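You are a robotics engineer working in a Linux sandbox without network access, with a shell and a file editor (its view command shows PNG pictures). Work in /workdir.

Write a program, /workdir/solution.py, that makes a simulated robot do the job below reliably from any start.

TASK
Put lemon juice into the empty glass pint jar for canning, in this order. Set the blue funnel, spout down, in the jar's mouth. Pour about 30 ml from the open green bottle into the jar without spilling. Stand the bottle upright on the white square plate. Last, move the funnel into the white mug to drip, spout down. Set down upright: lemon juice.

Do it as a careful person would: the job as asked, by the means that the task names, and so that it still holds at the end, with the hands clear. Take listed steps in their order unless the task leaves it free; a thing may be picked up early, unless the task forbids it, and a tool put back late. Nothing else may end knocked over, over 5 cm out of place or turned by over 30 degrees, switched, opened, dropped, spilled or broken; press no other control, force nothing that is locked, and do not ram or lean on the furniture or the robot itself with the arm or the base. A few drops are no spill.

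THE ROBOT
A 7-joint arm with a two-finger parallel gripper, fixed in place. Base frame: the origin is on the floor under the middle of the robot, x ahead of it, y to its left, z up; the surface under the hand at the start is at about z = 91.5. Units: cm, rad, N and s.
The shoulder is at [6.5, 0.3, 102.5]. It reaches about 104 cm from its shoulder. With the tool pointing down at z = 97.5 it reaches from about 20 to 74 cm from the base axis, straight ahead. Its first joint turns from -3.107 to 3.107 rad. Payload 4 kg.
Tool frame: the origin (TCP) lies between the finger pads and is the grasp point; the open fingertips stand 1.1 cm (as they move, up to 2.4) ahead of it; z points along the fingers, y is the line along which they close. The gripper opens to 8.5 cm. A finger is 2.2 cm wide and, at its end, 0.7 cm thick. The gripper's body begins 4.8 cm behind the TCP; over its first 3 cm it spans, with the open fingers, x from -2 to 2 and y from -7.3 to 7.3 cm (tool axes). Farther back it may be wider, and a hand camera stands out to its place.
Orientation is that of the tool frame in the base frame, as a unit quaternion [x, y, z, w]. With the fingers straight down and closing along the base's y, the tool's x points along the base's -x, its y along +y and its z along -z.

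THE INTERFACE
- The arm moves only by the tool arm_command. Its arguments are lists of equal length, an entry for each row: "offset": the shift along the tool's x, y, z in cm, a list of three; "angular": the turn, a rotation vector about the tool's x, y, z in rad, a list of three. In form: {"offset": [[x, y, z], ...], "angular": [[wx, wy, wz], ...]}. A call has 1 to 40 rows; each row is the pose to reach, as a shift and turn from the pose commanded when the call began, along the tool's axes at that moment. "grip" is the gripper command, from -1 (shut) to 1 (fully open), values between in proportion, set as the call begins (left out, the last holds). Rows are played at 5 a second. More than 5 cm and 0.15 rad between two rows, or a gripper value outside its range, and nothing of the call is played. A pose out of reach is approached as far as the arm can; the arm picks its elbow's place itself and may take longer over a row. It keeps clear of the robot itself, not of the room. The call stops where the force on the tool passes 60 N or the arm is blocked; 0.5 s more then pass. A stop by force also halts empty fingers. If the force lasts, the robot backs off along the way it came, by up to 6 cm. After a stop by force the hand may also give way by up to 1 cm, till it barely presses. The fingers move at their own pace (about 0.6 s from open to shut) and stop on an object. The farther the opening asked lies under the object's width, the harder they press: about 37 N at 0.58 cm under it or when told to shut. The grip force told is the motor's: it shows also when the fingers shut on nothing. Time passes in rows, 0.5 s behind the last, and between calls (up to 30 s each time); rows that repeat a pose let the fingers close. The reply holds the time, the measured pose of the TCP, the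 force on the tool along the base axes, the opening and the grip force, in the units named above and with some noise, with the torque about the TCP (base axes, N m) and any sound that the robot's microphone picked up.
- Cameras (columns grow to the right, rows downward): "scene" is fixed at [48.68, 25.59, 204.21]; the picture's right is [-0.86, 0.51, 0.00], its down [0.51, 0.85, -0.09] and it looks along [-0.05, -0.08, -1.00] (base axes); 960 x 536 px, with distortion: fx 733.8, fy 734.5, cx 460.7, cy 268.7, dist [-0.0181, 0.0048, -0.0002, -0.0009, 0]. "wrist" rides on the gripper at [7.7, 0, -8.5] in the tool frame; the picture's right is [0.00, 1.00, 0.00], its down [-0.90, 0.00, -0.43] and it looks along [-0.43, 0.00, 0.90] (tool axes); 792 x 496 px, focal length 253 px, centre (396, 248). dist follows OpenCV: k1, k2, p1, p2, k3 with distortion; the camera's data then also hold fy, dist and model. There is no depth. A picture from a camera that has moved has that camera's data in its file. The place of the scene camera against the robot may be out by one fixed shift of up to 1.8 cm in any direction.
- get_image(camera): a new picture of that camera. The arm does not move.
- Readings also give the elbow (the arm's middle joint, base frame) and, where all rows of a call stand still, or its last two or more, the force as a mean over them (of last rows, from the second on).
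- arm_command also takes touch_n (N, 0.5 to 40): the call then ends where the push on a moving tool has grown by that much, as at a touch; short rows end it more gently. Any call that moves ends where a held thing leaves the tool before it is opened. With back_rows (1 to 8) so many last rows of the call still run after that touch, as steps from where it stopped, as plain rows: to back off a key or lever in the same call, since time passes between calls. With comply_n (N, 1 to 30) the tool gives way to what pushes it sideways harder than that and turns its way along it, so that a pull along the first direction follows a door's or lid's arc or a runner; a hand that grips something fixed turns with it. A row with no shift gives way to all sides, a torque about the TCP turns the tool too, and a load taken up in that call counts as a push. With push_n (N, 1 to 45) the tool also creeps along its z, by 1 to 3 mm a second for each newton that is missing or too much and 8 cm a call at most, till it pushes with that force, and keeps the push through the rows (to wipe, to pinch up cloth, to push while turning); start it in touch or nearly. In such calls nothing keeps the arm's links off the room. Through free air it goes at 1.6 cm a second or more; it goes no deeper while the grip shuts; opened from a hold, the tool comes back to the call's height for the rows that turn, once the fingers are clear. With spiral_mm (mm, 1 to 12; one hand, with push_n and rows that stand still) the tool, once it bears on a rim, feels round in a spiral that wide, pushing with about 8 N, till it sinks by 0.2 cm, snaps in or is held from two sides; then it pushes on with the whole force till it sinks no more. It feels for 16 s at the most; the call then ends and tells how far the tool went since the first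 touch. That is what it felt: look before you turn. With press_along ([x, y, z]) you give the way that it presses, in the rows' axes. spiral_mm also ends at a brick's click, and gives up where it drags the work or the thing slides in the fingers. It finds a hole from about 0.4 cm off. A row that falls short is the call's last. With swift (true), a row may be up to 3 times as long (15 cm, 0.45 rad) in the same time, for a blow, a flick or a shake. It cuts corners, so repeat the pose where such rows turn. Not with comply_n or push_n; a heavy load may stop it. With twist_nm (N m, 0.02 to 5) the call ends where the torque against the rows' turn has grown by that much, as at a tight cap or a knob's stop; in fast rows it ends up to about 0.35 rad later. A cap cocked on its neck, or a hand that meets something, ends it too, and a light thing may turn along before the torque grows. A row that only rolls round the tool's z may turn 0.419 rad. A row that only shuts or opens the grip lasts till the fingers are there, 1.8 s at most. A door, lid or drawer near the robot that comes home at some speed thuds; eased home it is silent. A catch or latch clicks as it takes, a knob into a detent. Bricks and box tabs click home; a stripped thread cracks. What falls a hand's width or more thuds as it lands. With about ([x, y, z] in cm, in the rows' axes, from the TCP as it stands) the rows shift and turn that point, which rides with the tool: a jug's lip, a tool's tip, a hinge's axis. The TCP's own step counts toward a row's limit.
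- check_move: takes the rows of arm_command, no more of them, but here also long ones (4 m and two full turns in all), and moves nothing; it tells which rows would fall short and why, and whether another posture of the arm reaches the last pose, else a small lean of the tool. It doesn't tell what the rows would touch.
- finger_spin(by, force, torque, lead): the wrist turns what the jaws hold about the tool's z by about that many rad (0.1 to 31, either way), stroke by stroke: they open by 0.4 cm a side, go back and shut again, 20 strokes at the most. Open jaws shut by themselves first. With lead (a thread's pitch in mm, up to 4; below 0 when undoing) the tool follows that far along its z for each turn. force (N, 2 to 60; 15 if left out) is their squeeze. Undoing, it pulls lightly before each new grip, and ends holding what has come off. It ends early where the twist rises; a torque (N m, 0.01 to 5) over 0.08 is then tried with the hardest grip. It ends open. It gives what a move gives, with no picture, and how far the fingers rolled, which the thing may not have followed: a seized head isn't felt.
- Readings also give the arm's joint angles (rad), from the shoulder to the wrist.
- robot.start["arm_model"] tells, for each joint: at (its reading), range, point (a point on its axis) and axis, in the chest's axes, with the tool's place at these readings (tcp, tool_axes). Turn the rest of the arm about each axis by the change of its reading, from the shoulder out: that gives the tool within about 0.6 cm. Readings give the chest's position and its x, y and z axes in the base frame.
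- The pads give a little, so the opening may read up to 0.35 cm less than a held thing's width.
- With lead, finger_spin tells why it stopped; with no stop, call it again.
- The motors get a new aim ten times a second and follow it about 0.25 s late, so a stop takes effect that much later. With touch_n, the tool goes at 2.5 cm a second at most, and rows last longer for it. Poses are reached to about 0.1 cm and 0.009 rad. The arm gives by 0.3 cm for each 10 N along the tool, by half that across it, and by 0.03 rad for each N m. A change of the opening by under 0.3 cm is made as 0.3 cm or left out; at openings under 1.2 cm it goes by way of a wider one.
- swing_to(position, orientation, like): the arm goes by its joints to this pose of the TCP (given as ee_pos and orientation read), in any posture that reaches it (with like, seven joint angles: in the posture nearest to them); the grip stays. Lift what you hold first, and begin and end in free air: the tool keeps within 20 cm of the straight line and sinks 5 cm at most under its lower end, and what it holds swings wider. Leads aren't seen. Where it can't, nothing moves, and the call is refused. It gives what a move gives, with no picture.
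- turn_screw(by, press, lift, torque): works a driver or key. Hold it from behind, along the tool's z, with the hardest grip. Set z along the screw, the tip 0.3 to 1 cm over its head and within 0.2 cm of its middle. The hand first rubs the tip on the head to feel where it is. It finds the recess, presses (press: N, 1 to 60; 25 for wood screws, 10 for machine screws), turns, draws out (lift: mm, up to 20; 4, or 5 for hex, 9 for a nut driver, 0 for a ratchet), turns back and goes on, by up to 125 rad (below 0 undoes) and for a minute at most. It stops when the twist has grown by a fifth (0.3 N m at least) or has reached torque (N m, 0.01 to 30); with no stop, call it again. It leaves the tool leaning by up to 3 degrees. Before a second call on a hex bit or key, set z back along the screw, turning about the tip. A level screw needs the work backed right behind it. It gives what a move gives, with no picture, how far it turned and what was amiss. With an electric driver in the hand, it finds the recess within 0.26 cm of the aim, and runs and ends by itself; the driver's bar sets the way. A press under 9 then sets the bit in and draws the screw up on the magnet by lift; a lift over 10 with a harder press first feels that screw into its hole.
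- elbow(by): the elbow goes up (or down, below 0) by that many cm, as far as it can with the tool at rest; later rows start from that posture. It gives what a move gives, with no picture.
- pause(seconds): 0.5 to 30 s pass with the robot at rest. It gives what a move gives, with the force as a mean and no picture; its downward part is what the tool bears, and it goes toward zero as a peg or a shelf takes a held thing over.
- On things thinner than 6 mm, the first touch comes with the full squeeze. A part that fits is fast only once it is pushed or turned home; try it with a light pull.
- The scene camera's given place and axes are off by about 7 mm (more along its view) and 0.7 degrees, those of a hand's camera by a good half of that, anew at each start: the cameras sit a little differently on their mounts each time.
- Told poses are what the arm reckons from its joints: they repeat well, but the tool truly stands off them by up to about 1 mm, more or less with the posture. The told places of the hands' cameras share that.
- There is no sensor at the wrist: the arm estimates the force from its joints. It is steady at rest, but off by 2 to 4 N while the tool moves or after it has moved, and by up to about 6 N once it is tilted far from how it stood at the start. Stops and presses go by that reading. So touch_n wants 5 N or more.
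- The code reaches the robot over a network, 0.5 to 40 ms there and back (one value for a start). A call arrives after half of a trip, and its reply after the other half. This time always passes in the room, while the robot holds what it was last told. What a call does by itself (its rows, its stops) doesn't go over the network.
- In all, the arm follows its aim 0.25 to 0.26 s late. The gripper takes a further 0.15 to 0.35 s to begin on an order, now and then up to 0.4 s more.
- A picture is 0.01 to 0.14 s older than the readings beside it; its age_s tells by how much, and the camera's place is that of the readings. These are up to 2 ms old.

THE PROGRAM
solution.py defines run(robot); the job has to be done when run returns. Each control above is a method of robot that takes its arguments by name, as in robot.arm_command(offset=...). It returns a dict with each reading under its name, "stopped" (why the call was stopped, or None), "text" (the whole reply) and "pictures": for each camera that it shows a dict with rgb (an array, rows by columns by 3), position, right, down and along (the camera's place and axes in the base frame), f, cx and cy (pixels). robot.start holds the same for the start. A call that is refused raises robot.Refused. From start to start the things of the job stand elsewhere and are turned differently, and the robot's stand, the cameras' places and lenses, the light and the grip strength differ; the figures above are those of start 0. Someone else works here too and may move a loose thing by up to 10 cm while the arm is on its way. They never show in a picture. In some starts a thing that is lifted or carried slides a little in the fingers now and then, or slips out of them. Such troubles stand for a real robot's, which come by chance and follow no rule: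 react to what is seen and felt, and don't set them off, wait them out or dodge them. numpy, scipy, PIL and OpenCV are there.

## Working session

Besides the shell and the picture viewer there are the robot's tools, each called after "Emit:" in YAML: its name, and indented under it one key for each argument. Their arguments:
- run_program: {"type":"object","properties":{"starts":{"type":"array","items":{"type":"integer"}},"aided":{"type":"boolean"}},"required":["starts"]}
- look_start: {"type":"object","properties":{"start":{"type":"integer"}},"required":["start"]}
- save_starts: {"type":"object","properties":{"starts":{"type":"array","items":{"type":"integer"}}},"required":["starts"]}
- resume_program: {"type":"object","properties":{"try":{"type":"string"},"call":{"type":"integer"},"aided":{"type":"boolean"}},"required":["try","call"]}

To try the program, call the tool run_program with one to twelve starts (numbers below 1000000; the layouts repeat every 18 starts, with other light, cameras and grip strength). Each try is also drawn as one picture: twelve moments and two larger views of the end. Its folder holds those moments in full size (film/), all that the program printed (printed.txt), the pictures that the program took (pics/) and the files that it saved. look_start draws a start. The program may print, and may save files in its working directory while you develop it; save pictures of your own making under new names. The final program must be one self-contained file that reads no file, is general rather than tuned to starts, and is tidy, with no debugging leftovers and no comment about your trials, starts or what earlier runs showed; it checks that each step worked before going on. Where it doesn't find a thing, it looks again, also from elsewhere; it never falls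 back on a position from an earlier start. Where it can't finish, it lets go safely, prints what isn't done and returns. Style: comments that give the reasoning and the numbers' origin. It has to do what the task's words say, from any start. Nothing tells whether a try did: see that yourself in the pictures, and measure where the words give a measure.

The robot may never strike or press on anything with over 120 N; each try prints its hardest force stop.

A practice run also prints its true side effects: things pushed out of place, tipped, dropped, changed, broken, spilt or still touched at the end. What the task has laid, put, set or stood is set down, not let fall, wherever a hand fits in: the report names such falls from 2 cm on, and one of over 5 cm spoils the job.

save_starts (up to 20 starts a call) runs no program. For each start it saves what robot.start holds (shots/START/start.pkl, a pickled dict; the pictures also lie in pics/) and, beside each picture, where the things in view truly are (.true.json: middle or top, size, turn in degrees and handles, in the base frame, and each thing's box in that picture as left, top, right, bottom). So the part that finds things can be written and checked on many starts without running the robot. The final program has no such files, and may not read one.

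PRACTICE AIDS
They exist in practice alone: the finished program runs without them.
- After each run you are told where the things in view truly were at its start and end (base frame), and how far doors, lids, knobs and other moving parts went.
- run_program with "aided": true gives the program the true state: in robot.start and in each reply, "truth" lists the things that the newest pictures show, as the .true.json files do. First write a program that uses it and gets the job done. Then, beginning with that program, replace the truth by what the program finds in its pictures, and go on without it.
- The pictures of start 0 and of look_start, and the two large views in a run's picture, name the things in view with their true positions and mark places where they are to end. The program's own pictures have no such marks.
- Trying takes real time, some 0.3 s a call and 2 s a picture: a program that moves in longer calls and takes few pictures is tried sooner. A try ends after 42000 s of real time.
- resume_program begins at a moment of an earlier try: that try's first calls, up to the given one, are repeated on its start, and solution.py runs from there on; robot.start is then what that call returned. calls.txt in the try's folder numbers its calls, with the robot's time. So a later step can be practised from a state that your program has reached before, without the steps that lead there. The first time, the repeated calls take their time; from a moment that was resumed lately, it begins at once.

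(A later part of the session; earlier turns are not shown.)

Emit:
run_program:
  starts: [0,5,10,16,17,2]
  aided: true

```text
start 0: the program crashed; ended at 19 s after 11 calls; force stops 0; side effects: none; picture: runs/012_start0/film.png
truly, at the start (base frame, cm): canning funnel middle [47.7, 4.5, 94.4], turned 11.0 degrees; pint jar middle [52.8, 18.7, 97.9], turned -180.0 degrees; lemon juice bottle middle [52.5, 29.0, 103.7], turned 20.0 degrees; square plate middle [70.3, 3.3, 92.6], turned -86.0 degrees; mug middle [37.5, 18.9, 96.2], turned -30.0 degrees; bubble remover middle [56.7, -9.4, 91.8], turned 0.0 degrees; bottle cap middle [37.0, 30.0, 92.2], turned -90.0 degrees
truly, at the end (base frame, cm): canning funnel middle [47.7, 4.5, 94.4], turned 11.0 degrees; pint jar middle [52.8, 18.7, 97.9], turned -180.0 degrees; lemon juice bottle middle [52.5, 29.0, 103.7], turned 20.0 degrees; square plate middle [70.3, 3.3, 92.6], turned -86.0 degrees; mug middle [37.5, 18.9, 96.2], turned -30.0 degrees; bubble remover middle [56.7, -9.4, 91.8], turned 0.0 degrees
Traceback (most recent call last):
  File "solution.py", line 1300, in run
    _run(_R(robot))
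    ~~~~^^^^^^^^^^^
  File "solution.py", line 1243, in run
    job.survey(LOOKOUTS[troubles % 2])
    ~~~~~~~~~~^^^^^^^^^^^^^^^^^^^^^^^^
  File "solution.py", line 1262, in new
    r = old(self, *a, **k); after(self, r, *a); return r
  File "solution.py", line 941, in survey
    self.find_funnel()
    ~~~~~~~~~~~~~~~~^^
  File "solution.py", line 973, in find_funnel
    fit = fit_outline(self.views, FUNNEL_SHAPE, guess, (1.5, 0.05, 0.3), mount=np.zeros(6))
          ^^^^^^^^^^^
NameError: name 'fit_outline' is not defined. Did you mean: 'match_outline'?

start 5: the program crashed; ended at 17 s after 11 calls; force stops 0; side effects: none; picture: runs/012_start5/film.png
truly, at the start (base frame, cm): canning funnel middle [49.7, -6.9, 94.4], turned 111.0 degrees; pint jar middle [48.3, 19.7, 97.9], turned 20.0 degrees; lemon juice bottle middle [37.9, 11.7, 103.7], turned 175.0 degrees; square plate middle [70.3, -6.7, 92.6], turned -86.0 degrees; mug middle [34.6, -12.2, 96.2], turned -122.0 degrees; bottle cap middle [37.0, 20.0, 92.2], turned -90.0 degrees
truly, at the end (base frame, cm): canning funnel middle [49.7, -6.9, 94.4], turned 111.0 degrees; pint jar middle [48.3, 19.7, 97.9], turned 20.0 degrees; lemon juice bottle middle [37.9, 11.7, 103.7], turned 175.0 degrees; square plate middle [70.3, -6.7, 92.6], turned -86.0 degrees; mug middle [34.6, -12.2, 96.2], turned -122.0 degrees; bubble remover middle [56.7, -19.4, 91.8], turned 0.0 degrees
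truly, parts that move: rubber strap turns from 0 (shut) to 120 (open) degrees: 0 at the start, 0 to 0 on the way, 0 at the end
Traceback (most recent call last):
  File "solution.py", line 1300, in run
    _run(_R(robot))
    ~~~~^^^^^^^^^^^
  File "solution.py", line 1243, in run
    job.survey(LOOKOUTS[troubles % 2])
    ~~~~~~~~~~^^^^^^^^^^^^^^^^^^^^^^^^
  File "solution.py", line 1262, in new
    r = old(self, *a, **k); after(self, r, *a); return r
  File "solution.py", line 941, in survey
    self.find_funnel()
    ~~~~~~~~~~~~~~~~^^
  File "solution.py", line 973, in find_funnel
    fit = fit_outline(self.views, FUNNEL_SHAPE, guess, (1.5, 0.05, 0.3), mount=np.zeros(6))
          ^^^^^^^^^^^
NameError: name 'fit_outline' is not defined. Did you mean: 'match_outline'?

start 10: the program crashed; ended at 19 s after 11 calls; force stops 0; side effects: none; picture: runs/012_start10/film.png
truly, at the start (base frame, cm): canning funnel middle [49.1, -4.6, 94.4], turned 172.0 degrees; pint jar middle [49.6, 16.1, 97.9], turned 89.0 degrees; lemon juice bottle middle [50.9, 28.1, 103.7], turned -144.0 degrees; square plate middle [70.3, -1.7, 92.6], turned -86.0 degrees; mug middle [36.4, 13.2, 96.2], turned 68.0 degrees; bubble remover middle [56.7, -14.4, 91.8], turned 0.0 degrees
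truly, at the end (base frame, cm): canning funnel middle [49.1, -4.6, 94.4], turned 172.0 degrees; pint jar middle [49.6, 16.1, 97.9], turned 89.0 degrees; lemon juice bottle middle [50.9, 28.1, 103.7], turned -144.0 degrees; square plate middle [70.3, -1.7, 92.6], turned -86.0 degrees; mug middle [36.4, 13.2, 96.2], turned 68.0 degrees; bubble remover middle [56.7, -14.4, 91.8], turned 0.0 degrees
truly, parts that move: rubber strap turns from 0 (shut) to 120 (open) degrees: 0 at the start, 0 to 0 on the way, 0 at the end
Traceback (most recent call last):
  File "solution.py", line 1300, in run
    _run(_R(robot))
    ~~~~^^^^^^^^^^^
  File "solution.py", line 1243, in run
    job.survey(LOOKOUTS[troubles % 2])
    ~~~~~~~~~~^^^^^^^^^^^^^^^^^^^^^^^^
  File "solution.py", line 1262, in new
    r = old(self, *a, **k); after(self, r, *a); return r
  File "solution.py", line 941, in survey
    self.find_funnel()
    ~~~~~~~~~~~~~~~~^^
  File "solution.py", line 973, in find_funnel
    fit = fit_outline(self.views, FUNNEL_SHAPE, guess, (1.5, 0.05, 0.3), mount=np.zeros(6))
          ^^^^^^^^^^^
NameError: name 'fit_outline' is not defined. Did you mean: 'match_outline'?

start 16: the program crashed; ended at 19 s after 11 calls; force stops 0; side effects: none; picture: runs/012_start16/film.png
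truly, at the start (base frame, cm): canning funnel middle [43.0, 1.9, 94.4], turned 178.0 degrees; pint jar middle [62.7, 30.3, 97.9], turned 35.0 degrees; lemon juice bottle middle [48.7, 31.3, 103.7], turned -77.0 degrees; square plate middle [70.3, 3.3, 92.6], turned -86.0 degrees; mug middle [32.9, 19.9, 96.2], turned -30.0 degrees; bubble remover middle [56.7, -9.4, 91.8], turned 0.0 degrees
truly, at the end (base frame, cm): canning funnel middle [43.0, 1.9, 94.4], turned 178.0 degrees; pint jar middle [62.7, 30.3, 97.9], turned 35.0 degrees; lemon juice bottle middle [48.7, 31.3, 103.7], turned -77.0 degrees; square plate middle [70.3, 3.3, 92.6], turned -86.0 degrees; mug middle [32.9, 19.9, 96.2], turned -30.0 degrees; bubble remover middle [56.7, -9.4, 91.8], turned 0.0 degrees
truly, parts that move: second range knob turns from 0 (shut) to 270 (open) degrees: 0 at the start, 0 to 0 on the way, 0 at the end; first range knob turns from 0 (shut) to 270 (open) degrees: 0 at the start, 0 to 0 on the way, 0 at the end
Traceback (most recent call last):
  File "solution.py", line 1300, in run
    _run(_R(robot))
    ~~~~^^^^^^^^^^^
  File "solution.py", line 1243, in run
    job.survey(LOOKOUTS[troubles % 2])
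    ~~~~~~~~~~^^^^^^^^^^^^^^^^^^^^^^^^
  File "solution.py", line 1262, in new
    r = old(self, *a, **k); after(self, r, *a); return r
  File "solution.py", line 941, in survey
    self.find_funnel()
    ~~~~~~~~~~~~~~~~^^
  File "solution.py", line 973, in find_funnel
    fit = fit_outline(self.views, FUNNEL_SHAPE, guess, (1.5, 0.05, 0.3), mount=np.zeros(6))
          ^^^^^^^^^^^
NameError: name 'fit_outline' is not defined. Did you mean: 'match_outline'?

start 17: the program crashed; ended at 19 s after 11 calls; force stops 0; side effects: none; picture: runs/012_start17/film.png
truly, at the start (base frame, cm): canning funnel middle [47.7, 2.9, 94.4], turned 2.0 degrees; pint jar middle [50.5, 27.3, 97.9], turned -163.0 degrees; lemon juice bottle middle [63.5, 21.7, 103.7], turned 63.0 degrees; square plate middle [70.3, -1.7, 92.6], turned -86.0 degrees; mug middle [33.3, -6.2, 96.2], turned 146.0 degrees; bubble remover middle [56.7, -14.4, 91.8], turned 0.0 degrees
truly, at the end (base frame, cm): canning funnel middle [47.7, 2.9, 94.4], turned 2.0 degrees; pint jar middle [50.5, 27.3, 97.9], turned -163.0 degrees; lemon juice bottle middle [63.5, 21.7, 103.7], turned 63.0 degrees; square plate middle [70.3, -1.7, 92.6], turned -86.0 degrees; mug middle [33.3, -6.2, 96.2], turned 146.0 degrees; bubble remover middle [56.7, -14.4, 91.8], turned 0.0 degrees
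truly, parts that move: rubber strap turns from 0 (shut) to 120 (open) degrees: 0 at the start, 0 to 0 on the way, 0 at the end
Traceback (most recent call last):
  File "solution.py", line 1300, in run
    _run(_R(robot))
    ~~~~^^^^^^^^^^^
  File "solution.py", line 1243, in run
    job.survey(LOOKOUTS[troubles % 2])
    ~~~~~~~~~~^^^^^^^^^^^^^^^^^^^^^^^^
  File "solution.py", line 1262, in new
    r = old(self, *a, **k); after(self, r, *a); return r
  File "solution.py", line 941, in survey
    self.find_funnel()
    ~~~~~~~~~~~~~~~~^^
  File "solution.py", line 973, in find_funnel
    fit = fit_outline(self.views, FUNNEL_SHAPE, guess, (1.5, 0.05, 0.3), mount=np.zeros(6))
          ^^^^^^^^^^^
NameError: name 'fit_outline' is not defined. Did you mean: 'match_outline'?

start 2: the program crashed; ended at 20 s after 11 calls; force stops 0; side effects: none; picture: runs/012_start2/film.png
truly, at the start (base frame, cm): canning funnel middle [49.2, -4.2, 94.4], turned 34.0 degrees; pint jar middle [51.4, 14.4, 97.9], turned -128.0 degrees; lemon juice bottle middle [53.4, 27.4, 103.7], turned -121.0 degrees; square plate middle [70.3, -1.7, 92.6], turned -86.0 degrees; mug middle [35.0, -10.8, 96.2], turned 78.0 degrees; bubble remover middle [56.7, -14.4, 91.8], turned 0.0 degrees; bottle cap middle [37.0, 25.0, 92.2], turned -90.0 degrees
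truly, at the end (base frame, cm): canning funnel middle [49.2, -4.2, 94.4], turned 34.0 degrees; pint jar middle [51.4, 14.4, 97.9], turned -128.0 degrees; lemon juice bottle middle [53.4, 27.4, 103.7], turned -121.0 degrees; square plate middle [70.3, -1.7, 92.6], turned -86.0 degrees; mug middle [35.0, -10.8, 96.2], turned 78.0 degrees; bubble remover middle [56.7, -14.4, 91.8], turned 0.0 degrees
truly, parts that move: rubber strap turns from 0 (shut) to 120 (open) degrees: 0 at the start, 0 to 0 on the way, 0 at the end
Traceback (most recent call last):
  File "solution.py", line 1300, in run
    _run(_R(robot))
    ~~~~^^^^^^^^^^^
  File "solution.py", line 1243, in run
    job.survey(LOOKOUTS[troubles % 2])
    ~~~~~~~~~~^^^^^^^^^^^^^^^^^^^^^^^^
  File "solution.py", line 1262, in new
    r = old(self, *a, **k); after(self, r, *a); return r
  File "solution.py", line 941, in survey
    self.find_funnel()
    ~~~~~~~~~~~~~~~~^^
  File "solution.py", line 973, in find_funnel
    fit = fit_outline(self.views, FUNNEL_SHAPE, guess, (1.5, 0.05, 0.3), mount=np.zeros(6))
          ^^^^^^^^^^^
NameError: name 'fit_outline' is not defined. Did you mean: 'match_outline'?
```

```bash
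cd /workdir/dev; ls; wc -l src/*; cat src/a_head.py; cat src/d_job.py
```

```text
build.sh
cal.py
cal0.npy
common.py
dbg.py
e1.py
e2.py
e3.py
e4.py
e5.py
e6.py
e7.py
e7b.py
e8.py
ed.py
fill.py
flow0.py
hand.py
iktest.py
kin.py
lev0.py
lev1.py
lib0.py
mont.py
prof.py
src
t_fit.py
t_held.py
t_plan.py
t_reloc.py
t_run.py
t_spot.py
t_x.py
vol.py
  117 src/a_head.py
  376 src/b_see.py
  333 src/c_plan.py
  427 src/d_job.py
 1253 total
"""Funnel into the pint jar, 30 ml of lemon juice through it, bottle onto the plate, funnel into the mug.

The scene camera says roughly where things stand. The wrist camera, calibrated on the funnel, gives the
last millimetres, the pose of whatever is held, and the juice level. Every path is first rehearsed on a
model of the arm among the things found. Units are cm, N, s and ml; angles are in degrees unless noted.
"""
from collections import namedtuple

import cv2
import numpy as np
from scipy.ndimage import map_coordinates
from scipy.optimize import brentq, least_squares
from scipy.spatial.transform import Rotation

UP = np.array([0.0, 0.0, 1.0])
CAMERA = np.array([7.7, 0.0, -8.5])     # the wrist camera in the tool frame, from the robot's description
COUNTER = 91.5                  # height of the work surface, from the robot's description

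# Sizes of the things, measured in calibrated wrist pictures. Heights count from each thing's foot.
FUNNEL_R, FUNNEL_H, SPOUT_R = 5.93, 5.75, 2.75
FUNNEL_WALL, WALL_R = 32.0, 5.45    # the cone's slope against its axis, and where pads hold it at the rim
JAR_LIP_R, JAR_H = 3.1, 12.8
MUG_R, MUG_H = 3.9, 9.5
RIM_IN_JAR, RIM_IN_MUG = 16.45, 13.05   # height of the funnel's rim once its shoulder rests on the vessel
SEATS = {"jar": RIM_IN_JAR, "mug": RIM_IN_MUG}
PLATE_R, PLATE_H, PLATE_FLOOR = 11.2, 2.2, 0.6
BOTTLE_R, BOTTLE_H, MOUTH_R = 3.9, 24.35, 1.2
COLLAR_R, COLLAR_Z, COLLAR_H = 1.50, 22.7, 0.48     # the yellow ring on the bottle's neck
LABEL_TOP = 15.25
BOTTLE_Z = np.array([0.2, 0.8, 15.5, 17.7, 19.5, 20.7, 21.2, 21.6, 22.1, BOTTLE_H])
BOTTLE_INSIDE = np.array([3.3, 3.8, 3.8, 3.68, 3.2, 2.5, 2.0, 1.62, 1.17, 1.15])
BOTTLE_OUTSIDE = np.array([3.9, 3.9, 3.9, 3.78, 3.3, 2.6, 2.1, 1.75, 1.55, 1.25])
STOVE_H = 28.0                  # the stove's back, which walls in the counter on the left


class Trouble(Exception):
    """A step did not go as planned; the text says how."""


# ---------------------------------------------------------------------------------------------- geometry

class Pose(namedtuple("Pose", "p R")):
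    """A place and the three axes (columns of R) of a frame. a @ b puts b, given in a, into a's parent."""

    def __matmul__(self, other):
        return Pose(self.p + self.R @ other.p, self.R @ other.R)

    def inverse(self):
        return Pose(-self.R.T @ self.p, self.R.T)

    def carry(self, points):
        return points @ self.R.T + self.p

    def shifted(self, by):
        return Pose(self.p + by, self.R)

    def backed(self, by):
        return Pose(self.p - by * self.R[:, 2], self.R)

    def at_height(self, z):
        return Pose(np.r_[self.p[:2], z], self.R)


def unit(v):
    return v / np.linalg.norm(v)


def turn(axis, degrees):
    return Rotation.from_rotvec(np.radians(degrees) * np.asarray(axis, float)).as_matrix()


def heading(degrees):
    return turn(UP, degrees)[:, 0]


def lean(axis):
    """Degrees between an axis and the vertical."""
    return np.degrees(np.arccos(np.clip(axis[2], -1, 1)))


def apart(a, b):
    return np.hypot(a[0] - b[0], a[1] - b[1])


def upright(xy, height, yaw=0.0):
    return Pose(np.array([xy[0], xy[1], COUNTER + height]), turn(UP, yaw))


def along(point, axis):
    """The pose of a round thing with this axis, turned as little as possible from upright."""
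    side = np.cross(UP, axis)
    return Pose(np.asarray(point, float), turn(side / (np.linalg.norm(side) + 1e-12), lean(unit(axis))))


def tool_axes(yaw, pitch):
    """Fingers heading along yaw and pitched below level, with the camera on top."""
    return turn(UP, yaw) @ turn([0, 1, 0], pitch) @ np.array([[0.0, 0, 1], [0, -1, 0], [1, 0, 0]])


def circle(radius, z=0.0, count=120):
    t = np.linspace(0, 2 * np.pi, count, endpoint=False)
    return np.c_[radius * np.cos(t), radius * np.sin(t), np.full(count, z)]


def between(a, b, step=3.0, swing=6.0):
    """Evenly spaced poses from a (left out) to b, at most step cm and swing degrees apart."""
    w = Rotation.from_matrix(a.R.T @ b.R).as_rotvec()
    count = int(max(1, np.ceil(np.linalg.norm(b.p - a.p) / step), np.ceil(np.degrees(np.linalg.norm(w)) / swing)))
    shares = np.arange(1, count + 1) / count
    turns = Rotation.from_rotvec(np.outer(shares, w)).as_matrix()
    return [Pose(a.p + s * (b.p - a.p), a.R @ t) for s, t in zip(shares, turns)]


def through(poses, **spacing):
    return [pose for a, b in zip(poses, poses[1:]) for pose in between(a, b, **spacing)]


# ---------------------------------------------------------------------------------------------- the arm

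class Arm:
    """Moves given as poses in the base frame. A move that is stopped or falls short raises Trouble."""

    def __init__(self, robot):
        self.robot, self.reading = robot, robot.start
        self.mount = np.zeros(6)

    @property
    def pose(self):
        return Pose(np.array(self.reading["ee_pos"], float),
                    Rotation.from_quat(self.reading["orientation"]).as_matrix())

    @property
    def opening(self):
        return self.reading["opening"]

    def play(self, poses, opening=None, **options):
        """Play the poses as rows and tell why that was stopped, if it was.

        Rows count from the measured pose, which takes the sag under a load out of the next move.
        """
        if opening is not None:
            options["grip"] = 2 * opening / OPEN - 1
        for first in range(0, len(poses), 40):
            steps = [self.pose.inverse() @ pose for pose in poses[first:first + 40]]
            self.reading = self.robot.arm_command(
                offset=[step.p.tolist() for step in steps],
                angular=[Rotation.from_matrix(step.R).as_rotvec().tolist() for step in steps], **options)
            if self.reading["stopped"]:
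                return self.reading["stopped"]
        return None

    def rows(self, poses, **options):
        stopped = self.play(poses, **options)
        if stopped or np.linalg.norm(self.pose.p - poses[-1].p) > 1.0:
            raise Trouble(f"a move did not arrive ({stopped or 'out of reach'})")

    def move(self, *poses, step=3.0, swing=6.0, **options):
        """Go through the poses, resting for a row at each so that no corner is cut."""
        legs = zip((self.pose,) + poses, poses)
        self.rows([row for a, b in legs for row in between(a, b, step, swing) + [b]], **options)

    def swing(self, pose, posture):
        self.reading = self.robot.swing_to(
            position=pose.p.tolist(), orientation=Rotation.from_matrix(pose.R).as_quat().tolist(), like=posture)
        if self.reading["stopped"]:
            raise Trouble(f"a swing did not arrive ({self.reading['stopped']})")

    def lower(self, goal, force):
        """Creep to the goal and tell how far above it something was touched, or None if nothing was."""
        stopped = self.play(between(self.pose, goal, step=0.3), touch_n=force)
        return self.pose.p[2] - goal.p[2] if stopped else None

    def grip(self, opening):
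        self.play([self.pose] * 4, opening)

    def pause(self, seconds):
        self.reading = self.robot.pause(seconds=seconds)

    def look(self):
        return View(self.robot.get_image(camera="wrist")["pictures"]["wrist"], self.mount)


# ---------------------------------------------------------------------------------------------- the job

# Where the hand looks from (x, y, yaw, pitch). From the first, the arm is out of the scene camera's way.
LOOKOUTS = [[(30, -4, 0, 55), (30, 16, 10, 55), (50, 16, 30, 60), (48, -4, -20, 60)],
            [(30, -4, 0, 55), (38, 20, 30, 45), (58, 10, 10, 50), (44, -12, -15, 60)]]
ELBOW_UP = [0.0, -0.5, 0.0, 1.7, 0.0, 1.1, 0.0]     # a posture with every joint far from its limits
# With the elbow leaning out to the right, the wrist can hold the hand level and roll it for the pour.
ELBOW_OUT = [-1.39, 0.51, -1.22, 1.54, -0.95, 1.35, 1.68]


class Job:
    def __init__(self, robot):
        self.robot, self.arm, self.chain, self.room = robot, Arm(robot), Chain(robot.start), Room()
        self.calibrated = False
        self.views = []                 # the wrist views of the last survey
        self.overview = None            # and its scene view
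        self.scene_shift = np.zeros(2)  # corrects the scene camera's told place
        self.poured = 0.0
        self.held = None                # the name of what is in the hand
        self.grasp = None               # the tool's pose in the frame of what it holds
        self.home = None                # the pose that this had when it was taken
        self.trail = []                 # the poses by which the hand can go back

    def planner(self):
        return Planner(self.chain, self.room, self.arm.reading["joint angles"], self.arm.pose)

    @staticmethod
    def chosen(route, goal):
        if route is None:
            raise Trouble(f"there is no clear way to {goal}")
        return route

    # ---- looking

    def scene(self):
        return View(self.robot.get_image(camera="scene")["pictures"]["scene"]).shifted(self.scene_shift)

    def survey(self, lookouts):
        """Look round with the empty hand and find everything anew."""
        arm, room = self.arm, self.room
        poses = [Pose(np.array([x, y, HIGH + 2.5]), tool_axes(yaw, pitch)) for x, y, yaw, pitch in lookouts]
        arm.play(between(arm.pose, arm.pose.at_height(max(arm.pose.p[2], HIGH + 2.5))))
        arm.grip(OPEN)
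        arm.swing(poses[0], ELBOW_UP)
        self.overview, self.views = self.scene(), [arm.look()]
        for pose in poses[1:]:
            arm.move(pose, step=4.0)
            self.views.append(arm.look())

        self.find_funnel()
        seen = spot("funnel", [self.overview], Chart(room.funnel.p, 10.0), room.funnel.p[2] - COUNTER)
        if not self.calibrated and seen is not None and apart(seen, room.funnel.p) < 4.0:
            self.scene_shift = self.scene_shift + room.funnel.p[:2] - seen
            self.overview = View(self.overview.picture).shifted(self.scene_shift)
        if room.stove is None:
            room.stove = stove_side(self.views)

        for name in ("bottle", "plate", "berries", "mug", "jar"):
            if room.funnel_in(name):
                room.xy[name] = room.funnel.p[:2]
            elif not (name == "plate" and room.bottle_on_plate()):
                avoid = [room.funnel.p, room.xy["bottle"], room.xy["mug"]] if name == "jar" else []
                xy = spot(name, self.views + [self.overview], avoid=avoid)
                if xy is not None:
                    room.xy[name] = xy
                elif name != "berries":
                    raise Trouble(f"the {name} was not found")
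            if name == "bottle":
                room.xy[name] = spot("collar", self.views, Chart(room.xy[name], 4.0, cell=0.1))
                if room.xy[name] is None:
                    raise Trouble("the bottle does not stand upright")

    def find_funnel(self):
        """Fit the funnel to the survey's views; while it stands on the counter, that calibrates the camera."""
        heights = (FUNNEL_H, RIM_IN_MUG, RIM_IN_JAR)
        ratings = [rate("funnel", self.views, height=height) for height in heights]
        best = int(np.argmax([score for _, score in ratings]))
        guess = upright(ratings[best][0], heights[best])
        if self.calibrated:
            fit = fit_outline(self.views, FUNNEL_SHAPE, guess, (1.5, 1.0, 8.0))
        else:
            fit = fit_outline(self.views, FUNNEL_SHAPE, guess, (1.5, 0.05, 0.3), mount=np.zeros(6))
        if np.sum(fit.support > 0.6) < 2:
            raise Trouble("the funnel was not found")
        self.room.funnel = fit.pose
        if not self.calibrated:
            self.arm.mount = fit.mount
            self.views = [view.mounted(fit.mount) for view in self.views]

    def see_funnel(self, view):
        """Make sure that the funnel is still in its place, and give its exact pose."""
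        fit = fit_outline([view], FUNNEL_SHAPE, self.room.funnel, (1.0, 0.3, 2.0), reaches=(25, 12, 6, 3))
        if fit.support[0] < 0.4 or apart(fit.pose.p, self.room.funnel.p) > 1.2:
            raise Trouble("the funnel has been moved")
        return fit.pose

    def see_bottle(self):
        """Make sure that the bottle is still in its place, and give that place exactly."""
        collar = collar_in(self.arm.look(), upright(self.room.xy["bottle"], COLLAR_Z), 1.5)
        if collar is None:
            raise Trouble("the bottle has been moved")
        return collar[:2]

    def see_held_funnel(self):
        """Measure how the funnel sits in the fingers; gives the view."""
        view, tool = self.arm.look(), self.arm.pose
        fit = fit_outline([view], FUNNEL_SHAPE, tool @ self.grasp.inverse(), (0.7, 0.7, 8.0), (30, 20, 12, 6, 3))
        # The wall holds the pads 0.4 cm apart.
        if self.arm.opening < 0.15 or fit.support[0] < 0.45:
            raise Trouble("the funnel is not properly in the fingers")
        self.grasp = fit.pose.inverse() @ tool
        return view

    def see_held_bottle(self):
        """Measure how the bottle sits in the fingers; gives the view and the bottle's pose."""
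        view, tool = self.arm.look(), self.arm.pose
        bottle = bottle_in_hand(view, tool @ self.grasp.inverse(), self.squash()) if self.arm.opening > 6 else None
        if bottle is None:
            raise Trouble("the bottle is not properly in the fingers")
        self.grasp = bottle.inverse() @ tool
        return view, bottle

    def squash(self):
        return self.arm.opening / (2 * BOTTLE_R)

    def juice(self):
        """The millilitres in the bottle, held upright."""
        for _ in range(3):
            self.arm.pause(1.5)     # lets the juice come to rest
            level = juice_level(*self.see_held_bottle(), self.squash())
            if level is not None:
                return volume(level)
        raise Trouble("the juice level cannot be seen")

    # ---- the funnel

    def move_funnel(self, vessel):
        self.take_funnel(vessel)
        self.seat_funnel(vessel)

    def take_funnel(self, vessel):
        arm, room = self.arm, self.room
        poses = self.chosen(self.planner().take_funnel(vessel), "the funnel").poses
        arm.move(*poses[1:3], opening=ASTRIDE)
        self.see_funnel(arm.look())
        arm.move(poses[3])
        view = arm.look()
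        funnel = self.see_funnel(view)
        if not self.calibrated:
            # A near view together with the far ones tells the camera's shift from its turn.
            fit = fit_outline(self.views + [view], FUNNEL_SHAPE, room.funnel, (1.5, 0.05, 0.3), mount=arm.mount)
            funnel, arm.mount, self.calibrated = fit.pose, fit.mount, True
        grasp, room.funnel = poses[4].shifted(funnel.p - room.funnel.p), funnel
        self.close_on("funnel", funnel, grasp)
        # A short lift shows whether it is held, before it is high enough to fall far.
        arm.move(arm.pose.shifted(1.5 * UP), step=0.5)
        self.see_held_funnel()
        self.carry(arm.pose.shifted(3.0 * UP), step=1.0)

    def seat_funnel(self, vessel):
        arm, room = self.arm, self.room
        for _ in range(3):
            poses = self.chosen(self.planner().carry_funnel(self.grasp, vessel), f"the {vessel}").poses
            self.carry(*poses[1:3], step=2.0, swing=5.0)
            view = self.see_held_funnel()
            others = [room.xy[name] for name in ("jar", "mug", "bottle") if name != vessel]
            xy = spot(vessel, [view], Chart(room.xy[vessel], 15.0, cell=0.1), avoid=others)
            if xy is None:
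                raise Trouble(f"the {vessel} is no longer there")
            room.xy[vessel], moved = xy, apart(xy, room.xy[vessel])
            if moved < 1.0:
                break
        else:
            raise Trouble(f"the {vessel} does not stay in its place")

        def seated():
            """The tool's pose with the funnel, as it now sits in the fingers, level in the vessel."""
            funnel = poses[5] @ self.grasp.inverse()
            level = along(funnel.p, funnel.R[:, 2]).R.T @ funnel.R
            return Pose(upright(room.xy[vessel], SEATS[vessel]).p, level) @ self.grasp

        over = poses[4].p - poses[5].p
        self.carry(seated().at_height(poses[3].p[2]), seated().shifted(over), step=1.5)
        # The jar's mouth leaves the spout 0.2 cm of play: where it lands on the lip, it is tried all round.
        for nudge in [np.zeros(3), *circle(0.3, count=6)]:
            self.see_held_funnel()
            arm.move(seated().shifted(nudge + 0.8 * over), step=1.0, swing=3.0)
            touched = arm.lower(seated().shifted(nudge - 0.1 * UP), force=5.0)
            if touched is None or touched < 1.0:
                return self.release()
            arm.move(arm.pose.shifted(1.5 * UP), step=0.5)
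        raise Trouble(f"the spout does not go into the {vessel}")

    # ---- the bottle

    def take_bottle(self, poses, grip, opening):
        """Go along a planned approach, checking on the way, and close the fingers on the bottle."""
        arm, room = self.arm, self.room
        arm.move(*poses[1:3], opening=opening)
        self.see_bottle()
        arm.move(poses[3])
        xy = self.see_bottle()
        grasp, room.xy["bottle"] = poses[4].shifted(np.r_[xy - room.xy["bottle"], 0]), xy
        self.close_on("bottle", (grasp @ grip.inverse()).at_height(COUNTER + room.footing(xy)), grasp)

    def can_serve_from(self, xy):
        """Whether a bottle at this place can be taken from the side with room to spare, and be served."""
        pouring = self.poured < ENOUGH
        room = self.room.but(upright(self.room.xy["jar"], RIM_IN_JAR) if pouring else None, bottle=xy)
        route = Planner(self.chain, room, ELBOW_OUT).serve(pouring)
        return route is not None and route.gap > 1.0

    def shift_bottle(self):
        """Take the hemmed-in bottle by its neck and stand it on the nearest bare place that it can be served from."""
        arm, room, tried = self.arm, self.room, []
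        places = bare_places(self.overview, Chart(room.xy["bottle"], 30.0, cell=0.5))
        for xy in sorted(places, key=lambda xy: apart(xy, room.xy["bottle"])):
            # The hand needs about 17 cm between the bottle and the middle of the funnel in the jar.
            if (apart(xy, room.xy["jar"]) > 17.0 and 35.0 < xy[0] < 72.0 and all(apart(xy, t) > 4.0 for t in tried)
                    and room.gap(upright(xy, 0.1).carry(BOTTLE_BODY), skip=("bottle",), floor=-5.0) > 2.5):
                tried.append(xy)
                route = self.planner().shift_bottle(xy)
                if route is not None and self.can_serve_from(xy):
                    break
        else:
            raise Trouble("there is no place from which the bottle can be served")
        self.take_bottle(route.poses, NECK_GRIP, 6.0)
        self.carry(arm.pose.shifted(3.0 * UP), step=0.6)
        self.carry(route.poses[6], step=1.0, swing=3.0)
        self.set_down(route.poses[7])

    def serve(self):
        """Take the bottle, pour what is still missing, and stand it on the plate."""
        arm, pouring = self.arm, self.poured < ENOUGH
        arm.swing(self.chain.place(np.array(ELBOW_OUT))[0], ELBOW_OUT)
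        self.take_bottle(self.chosen(self.planner().serve(pouring), "the bottle").poses, BOTTLE_GRIP, OPEN)
        self.carry(arm.pose.shifted(1.0 * UP), step=0.4)
        self.see_held_bottle()
        if pouring:
            self.pour()
        self.stand_bottle()

    def pour(self):
        arm, room = self.arm, self.room
        deepest = dip(self.juice() - AMOUNT, AMOUNT).max()
        route = self.chosen(self.planner().pour(self.grasp, deepest), "the pouring place")
        self.carry(*route.poses[1:4], step=1.5, swing=4.0)

        def poses(tilts):
            return [pouring_pose(room.funnel.p, *route.way, tilt) @ self.grasp for tilt in tilts]

        def tilt_to(goal):
            tilts = np.linspace(lean((arm.pose @ self.grasp.inverse()).R[:, 2]), goal, 21)
            arm.rows(through([arm.pose] + poses([*tilts[1:], goal]), step=2.0))

        juice = self.juice()
        for _ in range(5):
            # Too little can be topped up and too much cannot, so the aim is 1 ml low.
            tilts = dip(juice, AMOUNT - 1.0 - self.poured)
            try:
                tilt_to(tilts[0])
                arm.pause(1.0)
                self.see_funnel(self.see_held_bottle()[0])
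                arm.move(*poses(tilts[:1]))
                arm.rows(poses(tilts[1:]))
                arm.pause(1.5)      # lets the last drop fall into the funnel
            finally:
                tilt_to(0.0)
            before, juice = juice, self.juice()
            self.poured += before - juice
            if self.poured >= ENOUGH:
                return
        raise Trouble("too little juice comes out")

    def stand_bottle(self):
        room, planned = self.room, self.grasp
        poses = self.chosen(self.planner().stand_bottle(planned, room.xy["plate"], PLATE_FLOOR), "the plate").poses
        self.carry(*poses[1:4], step=1.5, swing=4.0)
        self.see_held_bottle()
        self.set_down(poses[4] @ planned.inverse() @ self.grasp)

    # ---- holding and letting go

    def close_on(self, name, thing, grasp):
        """Slide the open fingers onto a thing at this pose, feeling for anything in their way, and shut them."""
        self.trail = [self.arm.pose]
        self.arm.move(grasp.backed(5.5))
        self.arm.move(grasp, step=0.5, touch_n=8.0)
        self.arm.grip(0.0)
        self.held, self.home, self.grasp, self.trail = name, thing, thing.inverse() @ self.arm.pose, []

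    def carry(self, *poses, **speed):
        """Move with something in the hand, and note the way in case it has to be put back."""
        for pose in poses:
            self.arm.move(pose, **speed)
            self.trail.append(pose)

    def set_down(self, goal):
        """Stand what is held where the tool's pose goal puts it, feeling for the surface, and let go."""
        self.arm.move(goal.shifted(1.0 * UP), step=0.8, swing=3.0)
        if self.arm.lower(goal.shifted(-1.0 * UP), force=6.0) is None:
            raise Trouble("nothing was felt under what is held")
        self.release()

    def release(self):
        self.arm.grip(2.0 if self.held == "funnel" else OPEN)
        self.held, self.trail = None, []
        self.arm.move(self.arm.pose.backed(7.0), step=1.0)

    def recover(self):
        """Go back the way the hand came, and put back what it still holds."""
        arm = self.arm
        if self.held is not None and arm.opening < 0.15:
            self.held, self.trail = None, []
        for pose in reversed(self.trail):
            arm.play(between(arm.pose, pose, step=1.5, swing=4.0))
        self.trail = []
        if self.held is not None:
            goal = self.home @ self.grasp
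            arm.play(between(arm.pose, goal.shifted(1.0 * UP), step=0.5, swing=3.0), touch_n=6.0)
            arm.lower(goal.shifted(-0.5 * UP), force=6.0)
            self.release()

    # ---- the order of things

    def remaining(self):
        """What is still to be done, by what the last survey showed."""
        steps = [] if self.poured >= ENOUGH or self.room.funnel_in("jar") else ["set the funnel in the jar"]
        steps += [] if self.poured >= ENOUGH else ["pour the juice"]
        steps += [] if self.poured >= ENOUGH and self.room.bottle_on_plate() else ["stand the bottle on the plate"]
        return steps + ([] if not steps and self.room.funnel_in("mug") else ["move the funnel into the mug"])

    def advance(self):
        """Do the next thing."""
        room, pouring = self.room, self.poured < ENOUGH
        if not pouring and room.bottle_on_plate():
            self.move_funnel("mug")
        elif not self.can_serve_from(room.xy["bottle"]):
            self.shift_bottle()
        elif pouring and not room.funnel_in("jar"):
            self.move_funnel("jar")
        else:
            self.serve()


def run(robot):
    job, troubles = Job(robot), 0
    remaining = ["set the funnel in the jar", "pour the juice", "stand the bottle on the plate",
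                 "move the funnel into the mug"]
    for _ in range(6):
        try:
            job.survey(LOOKOUTS[troubles % 2])
            remaining = job.remaining()
            if not remaining:
                print(f"Done: {job.poured:.0f} ml poured.")
                return
            job.advance()
        except (Trouble, robot.Refused) as trouble:
            print(f"Trying again, as {trouble}.")
            troubles += 1
            job.recover()
    print("Not done:", ", ".join(remaining) + ".")
```

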